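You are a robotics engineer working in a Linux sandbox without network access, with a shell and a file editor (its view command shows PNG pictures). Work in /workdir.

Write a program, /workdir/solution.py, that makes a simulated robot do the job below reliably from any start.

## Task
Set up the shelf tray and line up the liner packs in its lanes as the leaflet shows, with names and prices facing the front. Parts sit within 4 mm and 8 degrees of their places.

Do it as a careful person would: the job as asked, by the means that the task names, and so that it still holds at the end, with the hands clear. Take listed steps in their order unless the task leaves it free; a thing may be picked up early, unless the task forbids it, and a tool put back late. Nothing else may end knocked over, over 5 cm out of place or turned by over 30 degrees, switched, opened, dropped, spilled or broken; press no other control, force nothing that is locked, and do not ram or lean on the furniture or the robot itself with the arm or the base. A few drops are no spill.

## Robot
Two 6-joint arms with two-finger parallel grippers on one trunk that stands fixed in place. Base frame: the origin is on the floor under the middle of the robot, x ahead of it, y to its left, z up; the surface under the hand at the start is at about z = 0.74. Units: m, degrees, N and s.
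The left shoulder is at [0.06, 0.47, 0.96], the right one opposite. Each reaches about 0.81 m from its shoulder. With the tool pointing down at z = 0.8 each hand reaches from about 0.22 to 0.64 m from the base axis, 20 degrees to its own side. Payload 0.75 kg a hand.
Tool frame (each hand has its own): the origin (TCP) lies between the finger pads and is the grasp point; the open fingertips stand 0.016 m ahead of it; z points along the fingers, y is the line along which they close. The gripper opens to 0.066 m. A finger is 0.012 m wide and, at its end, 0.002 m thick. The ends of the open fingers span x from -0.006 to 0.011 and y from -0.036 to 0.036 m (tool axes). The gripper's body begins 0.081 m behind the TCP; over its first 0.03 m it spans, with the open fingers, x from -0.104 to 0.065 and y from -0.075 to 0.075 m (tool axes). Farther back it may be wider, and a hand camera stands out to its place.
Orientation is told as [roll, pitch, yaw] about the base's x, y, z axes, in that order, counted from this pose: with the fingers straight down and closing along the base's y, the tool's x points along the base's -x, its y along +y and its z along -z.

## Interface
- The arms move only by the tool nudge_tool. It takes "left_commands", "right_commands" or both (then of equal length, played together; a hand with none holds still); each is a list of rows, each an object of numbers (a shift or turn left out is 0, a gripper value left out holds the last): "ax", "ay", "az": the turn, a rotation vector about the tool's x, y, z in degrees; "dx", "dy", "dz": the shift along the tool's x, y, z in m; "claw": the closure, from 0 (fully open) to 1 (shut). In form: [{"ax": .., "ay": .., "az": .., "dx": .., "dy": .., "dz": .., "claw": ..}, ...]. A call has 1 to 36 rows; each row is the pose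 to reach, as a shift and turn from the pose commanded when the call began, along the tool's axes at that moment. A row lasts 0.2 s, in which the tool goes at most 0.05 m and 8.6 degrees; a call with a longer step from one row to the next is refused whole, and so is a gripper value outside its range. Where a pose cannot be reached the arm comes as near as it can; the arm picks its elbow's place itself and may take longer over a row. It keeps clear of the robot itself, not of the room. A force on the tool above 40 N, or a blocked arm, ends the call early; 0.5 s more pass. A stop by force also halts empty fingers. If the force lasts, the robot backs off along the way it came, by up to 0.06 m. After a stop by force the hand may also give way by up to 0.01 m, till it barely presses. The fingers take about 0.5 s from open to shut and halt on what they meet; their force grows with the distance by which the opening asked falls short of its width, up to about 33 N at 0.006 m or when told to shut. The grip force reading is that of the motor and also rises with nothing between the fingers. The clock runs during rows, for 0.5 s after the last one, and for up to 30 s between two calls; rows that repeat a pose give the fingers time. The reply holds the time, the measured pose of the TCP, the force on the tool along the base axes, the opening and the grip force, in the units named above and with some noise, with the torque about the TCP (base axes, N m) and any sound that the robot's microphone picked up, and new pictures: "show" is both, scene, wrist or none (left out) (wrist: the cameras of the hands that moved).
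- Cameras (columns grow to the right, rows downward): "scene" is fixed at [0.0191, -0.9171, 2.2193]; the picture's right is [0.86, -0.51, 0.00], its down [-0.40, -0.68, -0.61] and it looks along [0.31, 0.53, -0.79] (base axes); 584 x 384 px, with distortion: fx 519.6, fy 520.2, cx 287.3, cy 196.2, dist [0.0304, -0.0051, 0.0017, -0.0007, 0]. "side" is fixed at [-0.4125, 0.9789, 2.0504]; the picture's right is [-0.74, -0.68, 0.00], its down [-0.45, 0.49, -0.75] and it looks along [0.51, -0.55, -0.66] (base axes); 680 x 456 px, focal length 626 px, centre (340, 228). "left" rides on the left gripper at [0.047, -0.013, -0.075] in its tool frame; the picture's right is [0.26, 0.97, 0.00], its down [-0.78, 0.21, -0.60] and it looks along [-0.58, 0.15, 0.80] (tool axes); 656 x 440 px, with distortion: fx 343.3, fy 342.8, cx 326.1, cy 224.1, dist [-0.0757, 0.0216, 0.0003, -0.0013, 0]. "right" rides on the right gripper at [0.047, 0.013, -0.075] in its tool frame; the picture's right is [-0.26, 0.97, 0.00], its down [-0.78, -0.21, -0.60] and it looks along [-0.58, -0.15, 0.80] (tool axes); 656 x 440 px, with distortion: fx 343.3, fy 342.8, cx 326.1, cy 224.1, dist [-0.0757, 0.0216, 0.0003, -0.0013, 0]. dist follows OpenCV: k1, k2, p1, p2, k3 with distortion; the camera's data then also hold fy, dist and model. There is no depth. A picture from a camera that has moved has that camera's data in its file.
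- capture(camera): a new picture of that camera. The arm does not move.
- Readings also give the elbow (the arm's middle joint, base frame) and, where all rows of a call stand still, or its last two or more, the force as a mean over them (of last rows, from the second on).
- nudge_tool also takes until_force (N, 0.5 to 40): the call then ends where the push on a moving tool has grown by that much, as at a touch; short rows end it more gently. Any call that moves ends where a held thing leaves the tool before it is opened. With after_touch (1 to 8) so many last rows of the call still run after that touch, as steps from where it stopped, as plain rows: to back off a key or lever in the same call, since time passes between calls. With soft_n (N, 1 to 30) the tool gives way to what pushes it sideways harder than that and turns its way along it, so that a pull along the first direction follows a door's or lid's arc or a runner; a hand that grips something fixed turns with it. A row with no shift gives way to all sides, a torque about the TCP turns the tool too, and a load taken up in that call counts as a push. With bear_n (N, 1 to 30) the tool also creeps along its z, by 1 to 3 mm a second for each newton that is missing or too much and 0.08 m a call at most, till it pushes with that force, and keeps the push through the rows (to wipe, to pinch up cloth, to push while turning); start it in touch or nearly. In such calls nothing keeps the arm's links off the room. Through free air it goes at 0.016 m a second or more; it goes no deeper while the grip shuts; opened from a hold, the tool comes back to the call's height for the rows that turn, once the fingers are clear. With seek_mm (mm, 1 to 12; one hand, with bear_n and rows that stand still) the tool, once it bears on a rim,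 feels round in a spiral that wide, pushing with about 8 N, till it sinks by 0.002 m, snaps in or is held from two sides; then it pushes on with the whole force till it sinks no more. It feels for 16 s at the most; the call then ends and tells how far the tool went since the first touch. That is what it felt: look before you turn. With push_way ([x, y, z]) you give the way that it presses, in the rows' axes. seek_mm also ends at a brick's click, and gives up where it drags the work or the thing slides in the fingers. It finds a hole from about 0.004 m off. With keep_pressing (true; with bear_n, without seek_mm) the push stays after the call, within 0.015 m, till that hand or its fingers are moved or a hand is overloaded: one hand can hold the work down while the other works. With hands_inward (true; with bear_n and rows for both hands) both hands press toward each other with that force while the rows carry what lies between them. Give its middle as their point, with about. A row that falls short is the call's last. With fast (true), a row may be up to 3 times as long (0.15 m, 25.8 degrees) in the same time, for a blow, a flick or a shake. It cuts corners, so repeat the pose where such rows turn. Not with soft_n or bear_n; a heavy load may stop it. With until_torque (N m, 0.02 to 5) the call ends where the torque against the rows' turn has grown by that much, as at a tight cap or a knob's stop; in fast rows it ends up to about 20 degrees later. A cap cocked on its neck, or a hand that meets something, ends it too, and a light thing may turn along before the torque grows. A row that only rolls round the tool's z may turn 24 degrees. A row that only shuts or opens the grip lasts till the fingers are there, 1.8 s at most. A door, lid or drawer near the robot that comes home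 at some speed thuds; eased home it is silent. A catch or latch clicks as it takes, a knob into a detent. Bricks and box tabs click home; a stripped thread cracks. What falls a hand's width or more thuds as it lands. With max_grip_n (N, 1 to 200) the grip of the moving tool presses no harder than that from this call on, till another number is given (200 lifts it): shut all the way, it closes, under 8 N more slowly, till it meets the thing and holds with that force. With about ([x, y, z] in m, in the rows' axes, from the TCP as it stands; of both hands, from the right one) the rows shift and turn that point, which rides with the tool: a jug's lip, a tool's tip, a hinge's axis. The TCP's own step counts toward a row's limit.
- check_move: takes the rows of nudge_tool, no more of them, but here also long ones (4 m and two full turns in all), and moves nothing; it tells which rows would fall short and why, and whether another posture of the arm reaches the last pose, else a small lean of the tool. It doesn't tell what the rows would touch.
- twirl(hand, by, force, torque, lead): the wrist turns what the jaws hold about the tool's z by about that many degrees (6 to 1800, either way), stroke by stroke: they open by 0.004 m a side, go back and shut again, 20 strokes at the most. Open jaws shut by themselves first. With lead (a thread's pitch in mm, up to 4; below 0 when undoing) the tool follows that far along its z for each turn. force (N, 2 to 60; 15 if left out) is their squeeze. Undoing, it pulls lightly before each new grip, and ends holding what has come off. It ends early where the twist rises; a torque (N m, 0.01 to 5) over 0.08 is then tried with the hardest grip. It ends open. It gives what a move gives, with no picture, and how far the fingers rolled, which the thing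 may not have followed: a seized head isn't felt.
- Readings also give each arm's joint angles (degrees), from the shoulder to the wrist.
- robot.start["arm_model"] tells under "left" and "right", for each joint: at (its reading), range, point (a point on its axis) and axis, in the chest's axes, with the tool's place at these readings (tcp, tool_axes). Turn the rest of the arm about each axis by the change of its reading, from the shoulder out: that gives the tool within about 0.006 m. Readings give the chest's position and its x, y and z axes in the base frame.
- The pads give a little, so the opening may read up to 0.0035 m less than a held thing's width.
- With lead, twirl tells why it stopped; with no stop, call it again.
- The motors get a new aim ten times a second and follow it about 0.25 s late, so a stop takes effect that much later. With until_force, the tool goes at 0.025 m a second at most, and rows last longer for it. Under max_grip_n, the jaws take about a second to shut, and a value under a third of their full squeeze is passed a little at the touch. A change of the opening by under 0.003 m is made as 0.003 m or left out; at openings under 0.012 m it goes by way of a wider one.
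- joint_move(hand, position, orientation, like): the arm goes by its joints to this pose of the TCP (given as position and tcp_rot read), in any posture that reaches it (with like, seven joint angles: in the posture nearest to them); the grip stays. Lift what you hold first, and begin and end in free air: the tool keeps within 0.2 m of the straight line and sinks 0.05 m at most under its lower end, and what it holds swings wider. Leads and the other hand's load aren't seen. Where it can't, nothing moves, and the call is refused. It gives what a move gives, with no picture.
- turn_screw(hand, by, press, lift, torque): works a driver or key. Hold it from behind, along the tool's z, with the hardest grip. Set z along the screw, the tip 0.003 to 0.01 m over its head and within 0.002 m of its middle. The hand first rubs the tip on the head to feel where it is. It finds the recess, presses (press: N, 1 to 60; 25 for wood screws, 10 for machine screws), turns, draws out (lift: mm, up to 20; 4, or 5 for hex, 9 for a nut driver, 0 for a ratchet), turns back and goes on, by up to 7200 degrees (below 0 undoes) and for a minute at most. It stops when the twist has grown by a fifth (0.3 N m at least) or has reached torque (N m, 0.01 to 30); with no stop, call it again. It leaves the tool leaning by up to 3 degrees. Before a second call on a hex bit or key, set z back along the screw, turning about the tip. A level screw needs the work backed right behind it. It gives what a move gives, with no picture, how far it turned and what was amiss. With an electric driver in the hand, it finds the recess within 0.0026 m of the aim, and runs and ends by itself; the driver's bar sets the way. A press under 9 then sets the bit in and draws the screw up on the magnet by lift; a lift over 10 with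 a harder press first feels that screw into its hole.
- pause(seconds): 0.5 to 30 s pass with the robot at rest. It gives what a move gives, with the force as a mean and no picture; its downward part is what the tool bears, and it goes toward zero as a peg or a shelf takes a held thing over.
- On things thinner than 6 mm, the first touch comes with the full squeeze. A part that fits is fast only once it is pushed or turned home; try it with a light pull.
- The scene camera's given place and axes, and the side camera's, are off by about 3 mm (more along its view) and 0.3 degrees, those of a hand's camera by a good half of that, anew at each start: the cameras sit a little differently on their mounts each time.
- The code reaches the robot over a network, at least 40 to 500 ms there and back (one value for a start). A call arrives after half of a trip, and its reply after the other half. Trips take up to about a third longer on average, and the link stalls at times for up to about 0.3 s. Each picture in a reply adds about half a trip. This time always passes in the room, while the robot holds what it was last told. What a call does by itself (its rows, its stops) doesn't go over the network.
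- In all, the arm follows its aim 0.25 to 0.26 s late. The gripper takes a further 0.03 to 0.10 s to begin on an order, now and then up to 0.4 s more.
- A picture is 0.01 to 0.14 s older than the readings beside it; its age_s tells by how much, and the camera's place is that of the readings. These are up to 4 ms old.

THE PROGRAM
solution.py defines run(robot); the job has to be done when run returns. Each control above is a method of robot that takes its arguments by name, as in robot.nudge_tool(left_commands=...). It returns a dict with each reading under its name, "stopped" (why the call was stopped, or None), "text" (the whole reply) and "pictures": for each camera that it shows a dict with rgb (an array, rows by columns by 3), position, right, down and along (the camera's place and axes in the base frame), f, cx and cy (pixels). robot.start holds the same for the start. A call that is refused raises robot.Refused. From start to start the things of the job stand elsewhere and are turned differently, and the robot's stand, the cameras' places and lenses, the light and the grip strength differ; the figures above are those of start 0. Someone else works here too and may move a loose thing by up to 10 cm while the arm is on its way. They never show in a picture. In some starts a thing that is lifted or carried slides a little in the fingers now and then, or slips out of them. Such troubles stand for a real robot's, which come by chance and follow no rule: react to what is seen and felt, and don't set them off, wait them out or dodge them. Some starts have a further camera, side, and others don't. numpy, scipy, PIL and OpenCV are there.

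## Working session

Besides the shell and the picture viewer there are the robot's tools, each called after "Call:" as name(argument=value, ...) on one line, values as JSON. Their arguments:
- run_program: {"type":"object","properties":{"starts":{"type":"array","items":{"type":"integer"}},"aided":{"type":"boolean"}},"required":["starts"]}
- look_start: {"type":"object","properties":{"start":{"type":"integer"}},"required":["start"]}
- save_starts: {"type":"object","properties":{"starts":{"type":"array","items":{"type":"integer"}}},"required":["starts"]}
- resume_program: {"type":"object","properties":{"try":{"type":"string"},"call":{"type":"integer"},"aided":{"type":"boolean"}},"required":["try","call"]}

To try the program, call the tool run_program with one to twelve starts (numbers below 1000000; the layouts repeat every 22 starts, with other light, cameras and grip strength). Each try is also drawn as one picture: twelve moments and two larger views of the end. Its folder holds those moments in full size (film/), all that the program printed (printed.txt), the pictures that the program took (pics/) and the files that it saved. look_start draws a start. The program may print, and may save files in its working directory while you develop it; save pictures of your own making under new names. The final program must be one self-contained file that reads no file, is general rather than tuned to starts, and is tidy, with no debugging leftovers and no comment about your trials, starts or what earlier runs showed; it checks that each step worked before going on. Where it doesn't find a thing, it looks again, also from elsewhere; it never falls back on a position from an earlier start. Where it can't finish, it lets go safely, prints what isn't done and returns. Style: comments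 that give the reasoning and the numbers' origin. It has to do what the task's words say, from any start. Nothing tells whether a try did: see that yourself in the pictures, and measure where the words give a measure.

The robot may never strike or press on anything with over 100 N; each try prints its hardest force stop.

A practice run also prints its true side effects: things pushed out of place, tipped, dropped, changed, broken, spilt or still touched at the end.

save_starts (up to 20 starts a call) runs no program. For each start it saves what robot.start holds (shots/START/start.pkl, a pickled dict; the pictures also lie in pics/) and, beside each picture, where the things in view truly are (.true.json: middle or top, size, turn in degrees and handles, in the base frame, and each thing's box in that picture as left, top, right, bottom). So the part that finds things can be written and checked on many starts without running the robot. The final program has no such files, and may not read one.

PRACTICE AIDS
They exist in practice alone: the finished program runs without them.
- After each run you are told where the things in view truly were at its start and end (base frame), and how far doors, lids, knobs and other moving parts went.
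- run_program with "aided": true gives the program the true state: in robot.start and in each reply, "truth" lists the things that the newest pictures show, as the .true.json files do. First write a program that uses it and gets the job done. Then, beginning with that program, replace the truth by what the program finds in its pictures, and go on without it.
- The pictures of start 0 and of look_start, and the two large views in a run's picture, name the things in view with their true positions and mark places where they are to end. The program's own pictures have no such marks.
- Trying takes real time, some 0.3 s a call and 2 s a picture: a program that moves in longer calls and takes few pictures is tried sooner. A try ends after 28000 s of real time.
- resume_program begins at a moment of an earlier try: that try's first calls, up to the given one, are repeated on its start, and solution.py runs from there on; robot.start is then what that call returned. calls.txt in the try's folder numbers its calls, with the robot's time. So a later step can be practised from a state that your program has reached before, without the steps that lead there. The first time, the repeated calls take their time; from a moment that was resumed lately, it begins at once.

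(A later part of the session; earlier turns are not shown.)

```bash
cd /workdir && cat src/d_fit.py src/e_find.py
```

```text
# ---------------------------------------------------------------- fitting shapes to pictures

class View:
    """A picture with its lens and the frame of its camera."""

    def __init__(self, picture, frame=None):
        axes = np.array([picture["right"], picture["down"], picture["along"]], float).T
        self.frame = frame or Frame(pose(Rotation.from_matrix(axes).as_matrix(), picture["position"]))
        self.f = np.array([picture["f"], picture.get("fy", picture["f"])], float)
        self.centre = np.array([picture["cx"], picture["cy"]], float)
        self.dist = np.array(picture.get("dist", np.zeros(5)), float)
        self.rgb = cv2.GaussianBlur(np.asarray(picture["rgb"], np.float32), (0, 0), 0.7)
        self.free = np.ones(self.rgb.shape[:2], bool)

    def eye(self):
        return self.frame.world()[:3, 3]

    def pixels(self, local):
        depth = np.maximum(local[..., 2], 1e-3)
        x, y = local[..., 0] / depth, local[..., 1] / depth
        k1, k2, p1, p2, k3 = self.dist
        r2 = np.minimum(x * x + y * y, 2)       # the lens polynomial only holds inside the picture
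        radial = 1 + r2 * (k1 + r2 * (k2 + r2 * k3))
        u = x * radial + 2 * p1 * x * y + p2 * (r2 + 2 * x * x)
        v = y * radial + 2 * p2 * x * y + p1 * (r2 + 2 * y * y)
        return np.stack([u, v], -1) * self.f + self.centre

    def project(self, points):
        return self.pixels(apply(inv(self.frame.world()), points))

    def rays(self, uv):
        K = np.array([[self.f[0], 0, self.centre[0]], [0, self.f[1], self.centre[1]], [0, 0, 1]])
        xy = cv2.undistortPoints(np.asarray(uv, float).reshape(-1, 1, 2), K, self.dist).reshape(-1, 2)
        return np.c_[xy, np.ones(len(xy))] @ self.frame.world()[:3, :3].T

    def shows(self, uv, margin=3):
        h, w = self.free.shape
        u, v = uv[..., 0], uv[..., 1]
        inside = (u > margin) & (u < w - 1 - margin) & (v > margin) & (v < h - 1 - margin)
        return inside & self.free[np.clip(v, 0, h - 1).astype(int), np.clip(u, 0, w - 1).astype(int)]

    def sees(self, points, things):
        """Which of the points are in the picture and not behind one of the things."""
        return self.shows(self.project(points)) & (cast(things, self.eye(), points - self.eye())[0] > 0.99)

    def colours(self, things, pitch):
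        """The colour that the things give to every pitch-th pixel, or -1."""
        h, w = self.free.shape
        grid = np.stack(np.meshgrid(np.arange(pitch // 2, w, pitch), np.arange(pitch // 2, h, pitch)), -1)
        return cast(things, self.eye(), self.rays(grid))[1].reshape(grid.shape[:2])

    def hide(self, things, margin=6):
        """Leaves the pixels of these things out of all measurements."""
        hit = (self.colours(things, 4) >= 0).astype(np.uint8)
        hit = cv2.resize(hit, self.free.shape[::-1], interpolation=cv2.INTER_NEAREST)
        self.free &= cv2.dilate(hit, np.ones((2 * margin + 1,) * 2)) == 0


def sample(image, uv):
    uv = uv.astype(np.float32)
    return cv2.remap(image, uv[..., 0], uv[..., 1], cv2.INTER_LINEAR, borderMode=cv2.BORDER_REPLICATE)


def evolve(score, first, later, rounds):
    """A random search for the best of six standard normal numbers; score(candidates, round) rates many at once."""
    random = np.random.default_rng(0)
    candidates = random.normal(size=(first, 6))
    candidates[0] = 0
    for k in range(rounds):
        best = candidates[np.argsort(0.5 * (candidates ** 2).sum(1) - score(candidates, k))[:30]]
        # New candidates lie round the best ones, scattered as these differ among themselves.
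        a, b, c = (best[random.integers(n, size=later)] for n in (15, 30, 30))
        candidates = np.r_[best, a + 0.5 * (b - c) + random.normal(size=a.shape) * 0.1 * 0.78 ** k]
    return best[0]


class Outline:
    """Points on the visible outlines of some things, with the change of colour expected across them."""

    def __init__(self, view, things, scene):
        self.view, self.things = view, things
        found = [self.silhouette(i) for i in range(len(things))]
        self.thing, self.local, along, outward, own = (np.concatenate(column) for column in zip(*found))
        if not len(own):
            return
        points = self.points()
        uv = view.project(points)
        tangent = view.project(points + 1e-4 * along) - uv
        normal = unit(tangent[:, ::-1] * (1, -1) + 1e-12)
        normal *= np.sign(((view.project(points + 1e-4 * outward) - uv) * normal).sum(1))[:, None]
        depth = apply(inv(view.frame.world()), points)[:, 2]
        # One ray just inside the outline tells that it is visible, two outside what lies behind it.
        rays = view.rays(np.concatenate([uv + k * normal for k in (-0.3, 1.0, 2.5)]))
        distance, colour = (a.reshape(3, -1) for a in cast(scene, view.eye(), rays))
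        keep = ((colour[0] == own) & (np.abs(distance[0] - depth) < 0.01 + 0.03 * depth) & (colour[1] >= 0)
                & (colour[1] == colour[2]) & (distance[1] > depth - 0.006) & TELLING[own, colour[1]])
        self.thing, self.local, self.normal = self.thing[keep], self.local[keep], normal[keep]
        self.contrast = (LOG_COLOURS[colour[1]] - LOG_COLOURS[own])[keep]

    def silhouette(self, i, spacing=4):
        shape, T = self.things[i].shape, self.things[i].world()
        to_camera = inv(self.view.frame.world()) @ T
        sight = inv(to_camera)[:3, 3] - shape.a
        edges = np.nonzero(((sight * shape.n1).sum(1) > 0) != ((sight * shape.n2).sum(1) > 0))[0]
        run = shape.b - shape.a
        counts = (np.linalg.norm(run[edges], axis=1) / (0.7 * MM)).astype(int) + 1
        e, n = np.repeat(edges, counts), np.repeat(counts, counts)
        along = (np.arange(len(e)) - np.repeat(np.cumsum(counts) - counts, counts) + 0.5) / n
        local = shape.a[e] + along[:, None] * run[e]
        seen = apply(to_camera, local)
        uv = self.view.pixels(seen)
        length = np.linalg.norm(self.view.pixels(apply(to_camera, local + run[e] / n[:, None])) - uv, axis=1)
        length = np.minimum(length, spacing) * (self.view.shows(uv) & (seen[:, 2] > 0.02))
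        pick = np.nonzero(np.diff(np.cumsum(length) // spacing, prepend=0))[0]
        e = e[pick]
        return (np.full(len(e), i), local[pick], unit(run[e]) @ T[:3, :3].T,
                (shape.n1[e] + shape.n2[e]) @ T[:3, :3].T, shape.colour[shape.solid[e]])

    def points(self):
        T = np.array([thing.world() for thing in self.things])[self.thing]
        return np.einsum("nij,nj->ni", T[:, :3, :3], self.local) + T[:, :3, 3]

    def linearise(self, frame):
        """The points' pixels, and their change (n, 2, 6) with a small step of a frame."""
        points, T = self.points(), frame.world()
        uv = self.view.project(points)
        by_shift = np.stack([(self.view.project(points + 1e-6 * e) - uv) / 1e-6 for e in np.eye(3)], -1)
        by_turn = np.cross((points - T[:3, 3])[:, None], by_shift)
        sign = -1 if self.view.frame.within(frame) and not self.things[0].within(frame) else 1
        return uv, sign * np.concatenate([by_shift @ T[:3, :3], by_turn @ T[:3, :3]], -1)

    def measure(self, reach):
        """Finds the edge that goes with each point, up to reach pixels off, and how clear it is (0 to 1)."""
        uv = self.view.project(self.points())
        offsets = np.arange(-reach - 1, reach + 1.01, 0.5)
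        line = uv[:, None] + offsets[:, None] * self.normal[:, None]
        rgb, way = sample(self.view.rgb, line), unit(self.contrast)[:, None]
        # The ratio of colours picks the edge in any light; their difference places it without bias.
        ratio = (np.log((rgb[:, 4:] + 10) / (rgb[:, :-4] + 10)) * way).sum(2) * self.view.shows(line[:, 2:-2], 1)
        slope = ((rgb[:, 4:] - rgb[:, :-4]) * way).sum(2)
        offsets, rows = offsets[2:-2], np.arange(len(uv))
        j = (ratio * np.exp(-0.5 * (offsets / reach) ** 2)).argmax(1)
        for _ in range(2):
            j = np.clip(j, 1, len(offsets) - 2)
            j = j - 1 + np.argmax([slope[rows, j + k] for k in (-1, 0, 1)], 0)
        peak = (j > 0) & (j < len(offsets) - 1)
        j = np.clip(j, 1, len(offsets) - 2)
        a, b, c = (slope[rows, j + k] for k in (-1, 0, 1))
        offset = offsets[j] + 0.5 * np.clip(0.5 * (a - c) / np.minimum(a - 2 * b + c, -1e-6), -1, 1)
        self.edge = uv + offset[:, None] * self.normal
        strength = ratio[rows, j] / np.linalg.norm(self.contrast, axis=1)
        self.clarity = np.clip(4 * strength, 0, 1) * peak * (ratio[rows, j] > 0.05)

    def misfit(self):
        return ((self.view.project(self.points()) - self.edge) * self.normal).sum(1)


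class Fit:
    """Moves a frame, within its prior covariance, so that the things' outlines lie on the picture's edges.

    The frame is that of the things or of the camera. It is put back unless the fit is good: share is the part
    of the outline that lies on an edge, count the number of such points.
    """

    def __init__(self, view, things, scene, frame, prior, least=0.6):
        self.view, self.frame, self.start = view, frame, frame.T
        self.root, self.covariance = np.linalg.cholesky(prior), prior
        self.share = self.count = 0
        for reach in (None, 5, 3.5, 2.5, 2):
            if reach in (None, 5, 2.5):
                self.outline = Outline(view, things, scene)
            if len(self.outline.thing) < 12:
                break
            self.refine(reach) if reach else self.search()
        else:
            on_edge = (np.abs(self.outline.misfit()) < 1.2) & (self.outline.clarity > 0.3)
            self.share, self.count = on_edge.mean(), on_edge.sum()
        self.moved = difference(self.start, frame.T)
        self.good = self.share >= least and self.count >= 20
        if not self.good:
            frame.T = self.start

    def search(self):
        """Scores random poses from the whole prior, on ever sharper pictures."""
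        uv, J = self.outline.linearise(self.frame)
        k = np.unique(np.linspace(0, len(uv) - 1, 250).astype(int))
        uv, J, contrast, normal = uv[k], J[k] @ self.root, self.outline.contrast[k], self.outline.normal[k]
        way = contrast / (contrast ** 2).sum(1)[:, None]
        weights = np.c_[way * normal[:, :1], way * normal[:, 1:]].astype(np.float32)
        scatter = np.sqrt(6 * np.mean(J ** 2))
        logs, (h, w) = np.log(self.view.rgb + 10), self.view.free.shape

        def score(candidates, k):
            blur = max(min(scatter / 4, 6) * 0.78 ** k, 1.3)
            image = cv2.GaussianBlur(logs, (0, 0), blur)
            gradient = np.dstack([cv2.Sobel(image, -1, 1, 0), cv2.Sobel(image, -1, 0, 1)]) * self.view.free[..., None]
            gradient[[0, -1]] = gradient[:, [0, -1]] = 0
            u = np.clip(uv[:, 0] + candidates @ J[:, 0].T + 0.5, 0, w - 1).astype(int)
            v = np.clip(uv[:, 1] + candidates @ J[:, 1].T + 0.5, 0, h - 1).astype(int)
            # Sobel's gain is 8; a blurred edge of the expected contrast has the slope 0.4 / blur.
            match = np.einsum("pnc,nc->pn", gradient[v, u], weights) * (blur / 3.2)
            return np.clip(match, -0.15, 0.6).sum(1)

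        if scatter > 1.5:
            self.frame.T = self.start @ step(self.root @ evolve(score, 3000 if scatter > 10 else 800, 600, 8))

    def refine(self, reach):
        outline = self.outline
        outline.measure(reach)
        for _ in range(4):
            uv, J = outline.linearise(self.frame)
            J, r = np.einsum("ni,nik->nk", outline.normal, J) @ self.root, ((uv - outline.edge) * outline.normal).sum(1)
            # Neighbouring points err alike, so each counts as if it were half the reach off.
            w = outline.clarity / (1 + (r / (0.3 * reach)) ** 2) ** 2 / (0.5 * reach) ** 2
            left = np.linalg.inv(np.eye(6) + J.T @ (J * w[:, None]))
            slope = np.linalg.solve(self.root, difference(self.start, self.frame.T)) + J.T @ (w * r)
            self.frame.T = self.frame.T @ step(-self.root @ left @ slope)
        self.covariance = self.root @ left @ self.root.T


def fit_print(view, pack, scene, prior, least_seen=0.6):
    """Moves a pack so that the print on its top matches the picture. Returns the correlation, or 0 if poor."""
    root, start, others = np.linalg.cholesky(prior), pack.world(), [t for t in scene if t is not pack]
    to_camera = inv(view.frame.world()) @ start
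    pixels_per_mm = view.f[0] * MM / np.linalg.norm(apply(to_camera, pack.height * Z))

    def matcher(blur, pitch, at, channel, waves_only=False):
        points, rgb = (a.reshape(-1, 3) for a in pack_print(pack.kind, blur, pitch))
        seen = view.sees(apply(start @ step(root @ at), points), others)
        if seen.mean() < least_seen and not waves_only:
            return None
        points, expected = points[seen], channel(rgb[seen])
        image = channel(cv2.GaussianBlur(view.rgb, (0, 0), 0.8 * blur * pixels_per_mm))
        # Light falls unevenly on the dome: plain slopes are taken out of both picture and print.
        across = points[:, 1:2] == np.unique(points[:, 1]) if waves_only else np.c_[np.ones(len(points)), points[:, 1]]
        slopes = np.linalg.qr(np.c_[across, points[:, 0]])[0]
        expected = unit(expected - slopes @ (slopes.T @ expected))

        def compare(candidates):
            x = candidates @ root.T
            moved = points @ Rotation.from_rotvec(x[:, 3:]).as_matrix().transpose(0, 2, 1) + x[:, None, :3]
            values = sample(image, view.pixels(apply(to_camera, moved))).astype(float)
            return unit(values - values @ slopes @ slopes.T + 1e-9), expected
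        return compare

    # Hue tells the print from other edges; green, which is sharper, then places it.
    by_hue = matcher(2.0, 3.0, np.zeros(6), lambda rgb: tint(pack.kind, rgb))
    if not by_hue:
        return 0
    found = evolve(lambda candidates, _: 200 * np.dot(*by_hue(candidates)), 800, 200, 8)
    by_green = matcher(1.2, 1.5, found, lambda rgb: rgb[..., 1])
    if not by_green:
        return 0

    def residuals(candidates):
        values, expected = by_green(candidates)
        return np.c_[30 * (values - expected * (values @ expected)[:, None]), 0.25 * candidates]

    def slopes(z):
        return (residuals(z + 0.03 * np.eye(6)) - residuals(z - 0.03 * np.eye(6))).T / 0.06

    # The loss discounts highlights on the film.
    found = least_squares(lambda z: residuals(z[None])[0], found, slopes, loss="soft_l1", f_scale=0.3, max_nfev=15).x
    # A straight coloured edge can match the stripes of the print, but not what varies along them.
    by_waves = matcher(1.2, 1.5, found, lambda rgb: tint(pack.kind, rgb), waves_only=True)
    hue, green, waves = (np.dot(*compare(found[None]))[0] for compare in (by_hue, by_green, by_waves))
    match = (hue + green) / 2
    if match < 0.62 or waves < 0.35:
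        return 0
    pack.put(start @ step(root @ found), pack.parent)
    return match


# ---------------------------------------------------------------- finding things without a guess

def ground(centre, half, pitch, z):
    """A level grid of points; columns run along x and rows along y."""
    x, y = np.meshgrid(*(c + np.arange(-h, h, pitch) for c, h in zip(centre, half)))
    return np.dstack([x, y, np.full(x.shape, z)])


def sweep(image, template, grid, yaws, least):
    """Places in a picture from above where a template matches, best first: (correlation, pose on the mat)."""
    size, found = int(np.hypot(*image.shape)), []
    grain = np.random.default_rng(0).normal(0, 0.25 * template.std(), (size, size))    # faint patterns mustn't match
    for yaw in yaws:
        M = cv2.getRotationMatrix2D((image.shape[1] / 2, image.shape[0] / 2), float(yaw), 1)
        M[:, 2] += (size - np.array(image.shape[::-1])) / 2
        turned = cv2.warpAffine(image, M, (size, size), borderValue=float(np.median(image))) + grain
        match = cv2.matchTemplate(turned.astype(np.float32), template.astype(np.float32), cv2.TM_CCOEFF_NORMED)
        for v, u in zip(*np.nonzero((match > least) & (match == cv2.dilate(match, np.ones((9, 9)))))):
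            column, row = cv2.invertAffineTransform(M) @ np.r_[(u, v) + (np.array(template.shape[::-1]) - 1) / 2, 1]
            x, y, _ = grid[0, 0] + column * (grid[0, 1] - grid[0, 0]) + row * (grid[1, 0] - grid[0, 0])
            found.append((match[v, u], flat(x, y, MAT_TOP, yaw)))
    return sorted(found, key=lambda f: -f[0])


def find_tray(view, tray, scene):
    """Looks for the empty tray and moves it there. It faces the robot, so 30 degrees either way will do."""
    pitch = 4 * MM
    model = ground((0, 0), (0.162, 0.118), pitch / 2, 0)
    colour = tray.shape.cast(5 * Z, model.reshape(-1, 3) - 5 * Z)[1].reshape(model.shape[:2])
    template = LOG_COLOURS[np.where(colour < 0, COLOUR_NAMES.index("mat"), colour), 2]
    template = cv2.resize(cv2.GaussianBlur(template, (0, 0), 1.5), None, fx=0.5, fy=0.5, interpolation=cv2.INTER_AREA)
    grid = ground((0.55, 0), (0.4, 0.6), pitch, MAT_TOP + FLOOR * MM)
    image = np.log(sample(view.rgb[..., 2], view.project(grid)) + 10)
    for _, tray.T in sweep(image, template, grid, range(-30, 31, 3), 0.45)[:12]:
        if Fit(view, [tray], scene, tray, spread((6, 6, 0.1), (0.01, 0.01, 2))).good:
            return True
    return False


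ON_MAT = spread((3, 3, 0.3), (0.1, 0.1, 4))


def find_packs(view, scene):
    """Packs whose top is seen steeply enough that it can't be taken for the front, which has the same print."""
    z = MAT_TOP + 60 * MM
    radius = min(view.eye()[2] - z, 0.25)
    grid = ground(view.eye(), (radius + 0.04,) * 2, 1.5 * MM, z)
    uv, candidates, packs = view.project(grid), [], []
    for kind in PRINTS:
        image = tint(kind, sample(view.rgb, uv)) * view.shows(uv)
        template = tint(kind, pack_print(kind, 1.3, 1.5)[1])
        for match, T in sweep(image, template, grid, np.arange(0, 360, 7.5), 0.6)[:30]:
            candidates.append((match, Part(kind, T @ shift(y=1 * MM))))     # the print's middle is 1 mm ahead
    for _, pack in sorted(candidates, key=lambda c: -c[0]):
        top = apply(pack.T, box((-20, 0, 20), (-15, 0, 15), (60,)))
        known = np.mean(cast(packs, view.eye(), top - view.eye())[1] >= 0) > 0.6
        rosy = np.median(tint("rose pack", sample(view.rgb, view.project(top)[None]))) > 0.3
        if (not known and rosy == (pack.kind == "rose pack") and np.linalg.norm((pack.T[:3, 3] - view.eye())[:2]) < radius
                and fit_print(view, pack, scene, ON_MAT, least_seen=0.9)):
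            packs.append(pack)
    return packs


def turn_to_print(view, ticket):
    """Whether the face in view shows a price, dark between blank margins; if so, makes that face the ticket's -y."""
    sight = unit(apply(inv(ticket.T), view.eye()))
    face = np.sign(sight[1]) * 1.5
    price, margins = (np.mean(sample(view.rgb[..., 1], view.project(apply(ticket.T, box(x, (face,), range(14, 21))))[None]))
                      for x in (range(-10, 11), (-22, -20, -18, 18, 20, 22)))
    if abs(sight[1]) < 0.25 or price > 0.85 * margins:
        return False
    ticket.T = ticket.T @ flat(0, 0, 0, 180 * (face > 0))
    return True


def find_plates(view, scene, kinds):
    """Upright plates and tickets: a thin strip of ground above which all is in their colour, from foot to top."""
    logs = np.log(view.rgb + 10)
    on_mat = view.colours(scene, 8) == COLOUR_NAMES.index("mat")
    if on_mat.sum() < 20:
        return []
    logs += LOG_COLOURS[COLOUR_NAMES.index("mat")] - np.median(logs[4::8, 4::8][on_mat], 0)
    names = ("mat", "table", "rim", "teal", "black", "yellow", "rose", "plain")
    # Shade changes brightness far more than hue, so brightness counts for less.
    features = np.array([[1, -1, 0], [0, -1, 1], [0.2, 0.2, 0.2]], np.float32).T
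    known = LOG_COLOURS[[COLOUR_NAMES.index(name) for name in names]] @ features
    label = np.argmin([((logs @ features - k.astype(np.float32)) ** 2).sum(2) for k in known], 0)
    plates, pitch = [], 1.5 * MM
    grid = ground(view.eye(), (0.35, 0.35), pitch, MAT_TOP)
    for kind in kinds:
        length, _, height, colour = KINDS[kind]
        mask = cv2.dilate(((label == names.index(colour)) & view.free).astype(np.uint8), np.ones((3, 3)))
        foot = np.ones(grid.shape[:2], np.uint8)
        for z in (12, (height + 12) / 2, height):       # the stands hide the lowest 10 mm
            uv = view.project(grid + z * MM * Z)
            foot &= sample(mask, uv) & view.shows(uv)
        count, pieces = cv2.connectedComponents(foot)
        for k in np.nonzero(np.bincount(pieces.ravel(), minlength=count)[1:] > 0.35 * length / 1.5)[0] + 1:
            points = grid[pieces == k][:, :2]
            along = np.linalg.eigh(np.cov(points.T))[1][:, 1]
            offsets = (points - points.mean(0)) @ np.array([along, along[::-1] * (-1, 1)]).T
            seen, width = np.ptp(offsets, axis=0) / MM
            if not (0.6 * length < seen < length + 25 and width < 25):
                continue
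            middle = points.mean(0) + along * (offsets[:, 0].min() + offsets[:, 0].max()) / 2
            plate = Part(kind, flat(*middle, MAT_TOP, np.arctan2(*along[::-1]) / DEG))
            prior = spread((3 + abs(length - seen) / 2, 2 + width / 4, 0.2), (2, 0.1, 400 / seen))
            fit = Fit(view, [plate], scene + plates + [plate], plate, prior, least=0.7)
            if (fit.good and fit.covariance[0, 0] < (2 * MM) ** 2 and clearance([plate], plates) > 0.01
                    and (not kind.endswith("ticket") or turn_to_print(view, plate))):
                plates.append(plate)
    return plates
```

```bash
cd /workdir && cat src/f_arm.py && cat dev/harness.py
```

```text
# ---------------------------------------------------------------- the arms

# The arms' build, as in robot.start["arm_model"]. Joint angles (degrees) are counted alike for both arms.
SHOULDER = np.array([0.06, 0.47, 0.96])
UPPER, FORE, HAND, BEND = 0.30594, 0.3, 0.1997, 11.31
FLANGE = np.array([[0.0, 0, 1], [0, 1, 0], [-1, 0, 0]])
# Inside the joints' ranges. An elbow straighter than 39 degrees turns the joints' friction into a force reading
# near the 40 N stop, and a wrist straighter than 18 is close to its singular pose.
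LOW = np.array([-120, -70, 39, -110, 18, -165])
HIGH = np.array([120, 66, 140, 110, 118, 165])
# Spread of what the readings don't know: joint zeros (degrees), the shoulder's place (m) and lean (degrees),
# sag of joints 2 to 5 (degrees per N m), lengths of upper arm and forearm, and the fingers' place (m).
UNKNOWN = np.r_[[2.5] * 6, [7 * MM] * 3, [0.3] * 2, [0.3] * 4, [1.5 * MM] * 5]


class Stuck(Exception):
    """A step that can't be done."""


def chain(side, q, stretch=(0, 0)):
    """The poses of upper arm, forearm and tool; the links run along their x."""
    upper = pose(turn(Z, q[0]) @ turn(Y, q[1] + BEND - 90), SHOULDER * (1, side, 1))
    fore = upper @ pose(turn(Y, q[2] - BEND), (UPPER + stretch[0]) * X)
    wrist = pose(turn(X, q[3]) @ turn(Y, q[4]) @ turn(X, q[5]) @ FLANGE, (FORE + stretch[1]) * X)
    return upper, fore, fore @ wrist @ shift(z=HAND)


def solve(side, T):
    """Joint angles for one tool pose or an array of them; out of reach, the elbow comes out straight."""
    x, y, z = (T[..., :3, k] for k in range(3))
    w = T[..., :3, 3] - HAND * z - SHOULDER * (1, side, 1)
    swing, d = np.arctan2(w[..., 1], w[..., 0]), np.linalg.norm(w, axis=-1)
    bend = np.arccos(np.clip((d * d - UPPER ** 2 - FORE ** 2) / (2 * UPPER * FORE), -1, 1))
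    lean = np.arccos(w[..., 2] / d) - np.arctan2(FORE * np.sin(bend), UPPER + FORE * np.cos(bend))
    ahead = np.stack([np.sin(lean + bend) * np.cos(swing), np.sin(lean + bend) * np.sin(swing), np.cos(lean + bend)], -1)
    across = np.stack([-np.sin(swing), np.cos(swing), 0 * swing], -1)
    q = [swing, lean - BEND * DEG, bend + BEND * DEG,
         np.arctan2((across * z).sum(-1), (np.cross(across, ahead) * z).sum(-1)),
         np.arccos(np.clip((ahead * z).sum(-1), -1, 1)), np.arctan2((ahead * y).sum(-1), -(ahead * x).sum(-1))]
    return np.stack(q, -1) / DEG


def levers(side, q):
    """How far out the elbow, the wrist and the tool's direction bear on joints 2 to 5 under gravity."""
    upper, fore, tool = chain(side, q)
    axes = np.array([upper[:3, 1], upper[:3, 1], fore[:3, 0], fore[:3, :3] @ turn(X, q[3])[:, 1]])
    return axes @ np.cross(Z, [UPPER * upper[:3, 0], FORE * fore[:3, 0], tool[:3, 2]]).T


def true_pose(side, q, errors):
    zero, place, lean, sag, stretch, tip = np.split(errors, [6, 9, 11, 15, 17])
    # Torque (N m) from about 1 kg each of upper arm, forearm and hand.
    torque = (levers(side, q) * [(24, 14, 0.8), (0, 14, 0.8), (0, 0, 0.8), (0, 0, 0.8)]).sum(1)
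    shoulder = shift(*SHOULDER * (1, side, 1))
    stand = shoulder @ pose(turn(np.r_[lean, 0], 1), place) @ inv(shoulder)
    return stand @ chain(side, q + zero + np.r_[0, sag * torque, 0], stretch)[2] @ shift(*tip)


def play(side, q):
    """Where each joint comes to rest from its command: the middle, and how far it trails that either way.

    Gravity sets the middle and friction the trail, which grows with the shoulder's load (fitted to slow sweeps).
    """
    arms = levers(side, q)
    load = arms[0] @ (1, 0.75, 0.07) - 0.4
    return (np.array([0, 1.33 + 3.2 * load, 0.45, 0.5 * arms[2, 2], -0.08 + 0.6 * arms[3, 2], 0]),
            np.array([0.16, 1.15 + 1.9 * load, 0.43, 0.17, 0.28, 0.18]))


class Arm:
    """An arm that is steered by where its tool truly is."""

    def __init__(self, robot, name):
        self.robot, self.name, self.side = robot, name, 1 if name == "left" else -1
        self.errors, self.doubt = np.zeros(len(UNKNOWN)), np.diag(UNKNOWN ** 2)
        self.tool, self.mount = Frame(np.eye(4)), camera_mount(self.side)
        self.bias = np.zeros((2, 6))        # what play() misses, for rising and for falling joints
        self.drag = np.zeros(6)             # how far a load holds the joints back
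        self.held, self.claw, self.stop = None, 0.0, None
        self.read(robot.start)
        self.command, self.command_known = self.q, False
        self.lens = self.view(robot.start["pictures"][name])

    def read(self, reply):
        R = Rotation.from_euler("xyz", reply[self.name + "_tcp_rot"], degrees=True).as_matrix() @ DOWN
        self.q = solve(self.side, pose(R, reply[self.name + "_position"]))
        self.gap = reply[self.name + "_finger_gap"]
        self.tool.T = self.pose_at(self.q)

    def pose_at(self, q):
        return true_pose(self.side, q, self.errors)

    def joints(self, T):
        """The joint readings at which the tool truly has this pose."""
        wanted = solve(self.side, T)
        q = wanted - self.errors[:6]
        for _ in range(3):
            q = q + (wanted - solve(self.side, self.pose_at(q)) + 180) % 360 - 180
        return q

    def strain(self, T):
        """A cost for each of an array of tool poses: low with room to spare, infinite beyond the limits."""
        q = solve(self.side, T) - self.errors[:6]
        room = np.minimum(q - LOW, HIGH - q)
        wrist = T[..., :3, 3] - HAND * T[..., :3, 2]
        cost = (np.maximum(1 - room / (10, 6, 14, 20, 15, 25), 0) ** 2).sum(-1)
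        return np.where((room.min(-1) > 0) & (np.hypot(wrist[..., 0], wrist[..., 1]) > 0.22), cost, np.inf)

    def hand(self, T=None, gap=None):
        """The hand as things, now or at another pose: both fingertips, both knuckles, the body."""
        tool, gap = Frame(self.tool.T if T is None else T), self.gap if gap is None else gap
        fingers = [Frame(shift(y=s * gap / 2), tool, FINGERS[s][k]) for k in (0, 1) for s in (-1, 1)]
        return fingers + [Frame(np.eye(4), tool, BODY)]

    def limbs(self, q=None):
        """The whole arm as things, with what it holds."""
        q = self.q if q is None else q
        T = self.pose_at(q)
        things = self.hand(T) + [Frame(link, None, LINK) for link in chain(self.side, q)[:2]]
        return things + ([Frame(T @ self.held.T, None, self.held.shape)] if self.held else [])

    # ------------------------------------------------------------ seeing

    def picture(self):
        reply = self.robot.capture(camera=self.name)
        self.read(reply)
        return reply["pictures"][self.name]

    def view(self, picture=None):
        view = View(picture or self.picture(), Frame(self.mount, Frame(self.tool.T)))
        view.hide(self.hand()[:4])
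        return view

    def fit_mount(self, pictures):
        """Finds the camera's place on the hand from the open fingers, which stay sharp in the pictures' mean."""
        mean = dict(pictures[0], rgb=np.mean([p["rgb"] for p in pictures], 0))
        view, hand = View(mean, Frame(camera_mount(self.side))), self.hand(np.eye(4), OPEN)
        view.hide([Frame(finger.T, None, Shape([(finger.shape.corners[:8], "robot")])) for finger in hand[2:4]])
        backdrop = Frame(np.eye(4), None, Shape([(box((-3e3, 3e3), (-3e3, 3e3), (500, 510)), "mat")], 9.0))
        good = Fit(view, hand[:2], hand[:2] + [backdrop], view.frame, spread(1.4, 0.12), least=0.5).good
        self.mount = view.frame.T
        return good

    def learn(self, picture, q, tray, scene):
        """Improves the estimate of the arm's errors from a picture of the tray (a Kalman filter's step)."""
        self.tool.T = T = self.pose_at(q)
        view = self.view(picture)
        G = np.array([difference(T, true_pose(self.side, q, self.errors + 1e-3 * e)) / (1e-3 * e.sum())
                      for e in np.diag(UNKNOWN)]).T
        prior = G @ self.doubt @ G.T + spread(0.2, 0.04)
        fit = Fit(view, [tray], scene, view.frame.parent, prior, least=0.7)
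        good = fit.good and fit.count > 120
        if good:
            gain = self.doubt @ G.T @ np.linalg.inv(prior)
            change = gain @ fit.moved
            self.errors = self.errors + change
            # A twentieth of the change stays in doubt, as the step is only linear.
            self.doubt = self.doubt - gain @ (prior - fit.covariance) @ gain.T + np.diag((change / 20) ** 2)
        self.tool.T = self.pose_at(self.q)
        return good

    # ------------------------------------------------------------ moving

    def jump(self, q):
        """Moves by joint_move, after which the commanded pose is known exactly. For free air only."""
        T = chain(self.side, q)[2]
        angles = Rotation.from_matrix(T[:3, :3] @ DOWN).as_euler("xyz", degrees=True)
        like = np.insert(q * (-self.side, 1, 1, -self.side, 1, -self.side), 2, 0)
        reply = self.robot.joint_move(hand=self.name, position=T[:3, 3].tolist(), orientation=angles.tolist(),
                                      like=like.tolist())
        self.read(reply)
        self.command, self.command_known = (self.q, False) if reply["stopped"] else (q, True)

    def send(self, commands, **options):
        """Plays joint commands as rows of nudge_tool. Returns whether all of them ran."""
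        rows, at = [], self.command
        for command in commands:
            x = difference(chain(self.side, at)[2], chain(self.side, command)[2])
            n = int(max(np.linalg.norm(x[:3]) / 0.04, np.linalg.norm(x[3:]) / (7.5 * DEG))) + 1     # a row's limits
            rows += list(np.linspace(at, command, n + 1)[1:])
            at = command
        for first in range(0, len(rows), 36):
            start, part = chain(self.side, self.command)[2], rows[first:first + 36]
            steps = [difference(start, chain(self.side, q)[2]) / (1, 1, 1, DEG, DEG, DEG) for q in part]
            plain = [dict(zip(("dx", "dy", "dz", "ax", "ay", "az"), x.tolist()), claw=self.claw) for x in steps]
            reply = self.robot.nudge_tool(**{self.name + "_commands": plain}, **options)
            self.read(reply)
            self.command, self.stop = part[-1], reply["stopped"]
            if self.stop:       # the next rows count from where the tool has come to rest
                self.command, self.command_known = self.q, False
                return False
        return True

    def follow(self, path, learn=True):
        """Leads the joints through these readings, each commanded beyond its aim by the play of its direction."""
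        q, command, run, commands = self.q, self.command, np.zeros(6), []
        for aim in path:
            change = aim - q
            moves = np.abs(change) > (0.03, 0.04, 0.05, 0.1, 0.1, 0.12)      # less than this isn't worth a reversal
            middle, trail = play(self.side, aim)
            lag = middle + self.drag + np.where(change > 0, self.bias[0] - trail, self.bias[1] + trail)
            if not commands:
                commands.append(np.where(moves, q - lag, command))          # take up the play before moving
            command, q = np.where(moves, aim - lag, command), np.where(moves, aim, q)
            run = np.where(moves, np.where(run * change > 0, run + change, change), run)
            commands.append(command)
        if not self.send(commands + [command]):
            return False
        if learn:
            self.bias += 0.7 * np.clip(self.q - q, -0.4, 0.4) * [run > 0, run < 0]
        return True

    def line(self, T, pace=15 * MM, learn=True):
        """Moves the tool straight to a pose, by pace a row."""
        start, x = self.tool.T, difference(self.tool.T, T)
        n = int(max(np.linalg.norm(x[:3]) / pace, np.linalg.norm(x[3:]) / (5 * DEG))) + 1
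        path = np.array([self.joints(start @ step(x * (k + 1) / n)) for k in range(n)])
        if (np.minimum(path - LOW, HIGH - path) < np.minimum(np.minimum(self.q - LOW, HIGH - self.q) - 1, -4)).any():
            raise Stuck(f"the {self.name} arm doesn't reach")
        return self.follow(path, learn)

    def miss(self, T, points):
        """How far points that ride with the tool (tool axes) are from where they would be with the tool at T."""
        return apply(self.tool.T, points) - apply(T, points)

    def settle(self, T, points, within, pace=15 * MM):
        """Moves to a pose in free air and corrects until the points are within that distance, seen from above."""
        for _ in range(5):
            self.line(T, pace)
            miss = self.miss(T, points)
            if self.stop or (np.linalg.norm(miss[:, :2], axis=1).max() < within and np.abs(miss[:, 2]).max() < 2 * within):
                break
        return not self.stop and np.linalg.norm(miss, axis=1).max() < 4 * within

    def open(self, gap):
        self.claw = float(np.clip(1 - gap / OPEN, 0, 1))
        self.send([self.command] * 2)

    def shut(self, force):
        self.claw = 1.0
        self.send([self.command] * 4, max_grip_n=force)


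# ================================================================ dev harness
import pickle, time, os, glob, traceback
np.set_printoptions(precision=1, suppress=True, linewidth=200)
def mmdeg(x): return np.r_[np.asarray(x)[:3]/MM,np.asarray(x)[3:]/DEG]
class EndOfLog(BaseException): pass
class Logged:
    """Wraps the robot: replays the first calls from a log, records the rest."""
    def __init__(s, robot, replay=None, n=0):
        s.robot=robot; s.log=[]; s.old=[]; s.Refused=robot.Refused if robot else type('Refused',(Exception,),{})
        if replay:
            d=pickle.load(open(f'/workdir/runs/{replay}/log.pkl','rb')); s.start=s.thaw(d[0][2]); s.old=d[1:n+1]; s.log=[d[0]]
        else:
            s.start=robot.start; s.log=[('start',{},s.freeze(robot.start))]
        s.last=s.start
    def freeze(s,r):
        return dict(r,text=r.get('text','')[-700:] if r.get('stopped') or 'sound' in r.get('text','') else '',pictures={k:dict(p,rgb=cv2.imencode('.png',np.asarray(p['rgb']))[1]) for k,p in r.get('pictures',{}).items()})
    def thaw(s,r): return dict(r,pictures={k:dict(p,rgb=cv2.imdecode(p['rgb'],1)) for k,p in r['pictures'].items()})
    def __getattr__(s,name):
        def call(**kw):
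            k=len(s.log)-1
            if k<len(s.old):
                n0,kw0,r=s.old[k]
                if n0!=name or set(kw0)!=set(kw) or any(len(kw0[a])!=len(kw[a]) for a in kw if a.endswith('commands')): print('REPLAY DIVERGES at',k+1,n0,name); raise EndOfLog
                s.log.append(s.old[k]); s.last=s.thaw(r); return s.last
            if s.robot is None: raise EndOfLog
            r=getattr(s.robot,name)(**kw); s.log.append((name,kw,s.freeze(r))); s.last=r
            if r.get('stopped'): print(f'  !! call {k+1} stopped:',r['stopped'])
            for line in r['text'].split('\n'):
                if 'sound' in line or 'short' in line or 'reach' in line: print(f'  !! call {k+1}:',line[:200])
            return r
        return call
DEV=dict(robot=None,quiet=0,draw=None)
def ncall(): return len(DEV['robot'].log)-1
def say(*a):
    if ncall()>=DEV['quiet']: print(f'[{ncall()}]',*a,flush=True)
def brief(a):
    if isinstance(a,Arm): return a.name[0].upper()
    if isinstance(a,(Part,Place)): return a.kind+str(np.r_[a.world()[:3,3]/MM,yaw_of(a.world())].round().astype(int).tolist()).replace(' ','')
    return None
def spy(cls,name,after=None,before=None):
    f=getattr(cls,name)
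    def g(self,*a,**k):
        if before: before(self,*a,**k)
        r=f(self,*a,**k)
        if after: after(r,self,*a,**k)
        return r
    setattr(cls,name,g)
def truth_of(part):
    c=apply(part.world(),part.height/2*Z); T=[t for t in DEV['robot'].last.get('truth',[]) if part.kind.split()[-1] in t['name']]
    if not T: return ''
    t=min(T,key=lambda t:np.linalg.norm(t['centre']-c)); return f"true-est {(t['centre']-c)/MM} yaw {t['yaw']} tilt {t['tilt']}"
def fit_done(r,self,view,things,scene,frame,prior,least=.6):
    what=things[0].kind if isinstance(things[0],Part) else 'tray' if len(things)==1 else 'fingers'
    say(f'    fit {what} {"ok" if self.good else "BAD"} {self.share:.2f} n={self.count} moved',mmdeg(self.moved),'sd',mmdeg(np.sqrt(np.diag(self.covariance)))) if DEV.get('fits') or (not self.good and DEV.get('bad')) else None
    if DEV['draw'] and ncall()>=DEV['quiet']: DEV['draw'](view,self,what)
spy(Fit,'__init__',fit_done)
spy(Job,'locate_tray',lambda r,s: say('tray at',s.tray.T[:2,3]/MM,yaw_of(s.tray.T)))
spy(Job,'calibrate',lambda r,s,a: say('calibrated',a.name,a.errors[:6],a.errors[6:9]/MM,'mount',mmdeg(difference(camera_mount(a.side),a.mount))))
spy(Job,'survey',lambda r,s,*a,**k: say('survey ->',len(s.parts),'missing',s.missing(KINDS)))
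spy(Job,'drag_tray',lambda r,s,goal,*a,**k: say('tray off goal by',mmdeg(difference(goal,s.tray.T))))
spy(Job,'measure',lambda r,s,v,arm,p,prior: say('   measure',arm.name[0],r,brief(p),'held' if p.parent in[a.tool for a in s.arms] else '',truth_of(p)) if DEV.get('more') or not r else None)
def grip_text(G): return f'tip {apply(G,TIP)/MM} tilt {np.degrees(np.arctan2(G[0,2],-G[2,2])):.0f} lean {np.degrees(np.arcsin(G[2,1])):.0f} cam {G[2,0]:.1f}'
spy(Job,'pick',before=lambda s,arm,p,G: say('pick',brief(arm),brief(p),grip_text(G)),after=lambda r,s,arm,p,G: say('  picked',r,'gap',round(arm.gap/MM,1)) if DEV.get('more') or not r else None)
spy(Job,'put',before=lambda s,arm,p,g: say(' put at',(inv(s.tray.T)@g)[:3,3]/MM,grip_text(inv(p.T))))
spy(Job,'fill',lambda r,s,pl: say('DONE',pl.kind,mmdeg(pl.offset(pl.part)),'t',DEV['robot'].last['time']))
spy(Arm,'line',lambda r,s,T,*a,**k: say('      line',s.name[0],'z %.0f'%((apply(T,TIP)[2]-MAT_TOP)/MM),'miss',s.miss(T,TIP)/MM,rotvec(s.tool.T[:3,:3]@T[:3,:3].T)/DEG,'F',DEV['robot'].last[s.name+'_force']) if DEV.get('lines') else None)
def dev_run(robot,main,replay=None,n=0,**opts):
    DEV.update(opts); DEV['robot']=r=Logged(robot,replay,n); DEV['quiet']=opts.get('quiet',n); t0=time.process_time()
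    try: main(r)
    except EndOfLog: print('end of log')
    except Exception: traceback.print_exc(file=__import__('sys').stdout)
    finally:
        print('calls',ncall(),'time',r.last['time'],'cpu',round(time.process_time()-t0))
        if robot: pickle.dump(r.log,open('log.pkl','wb'))
```

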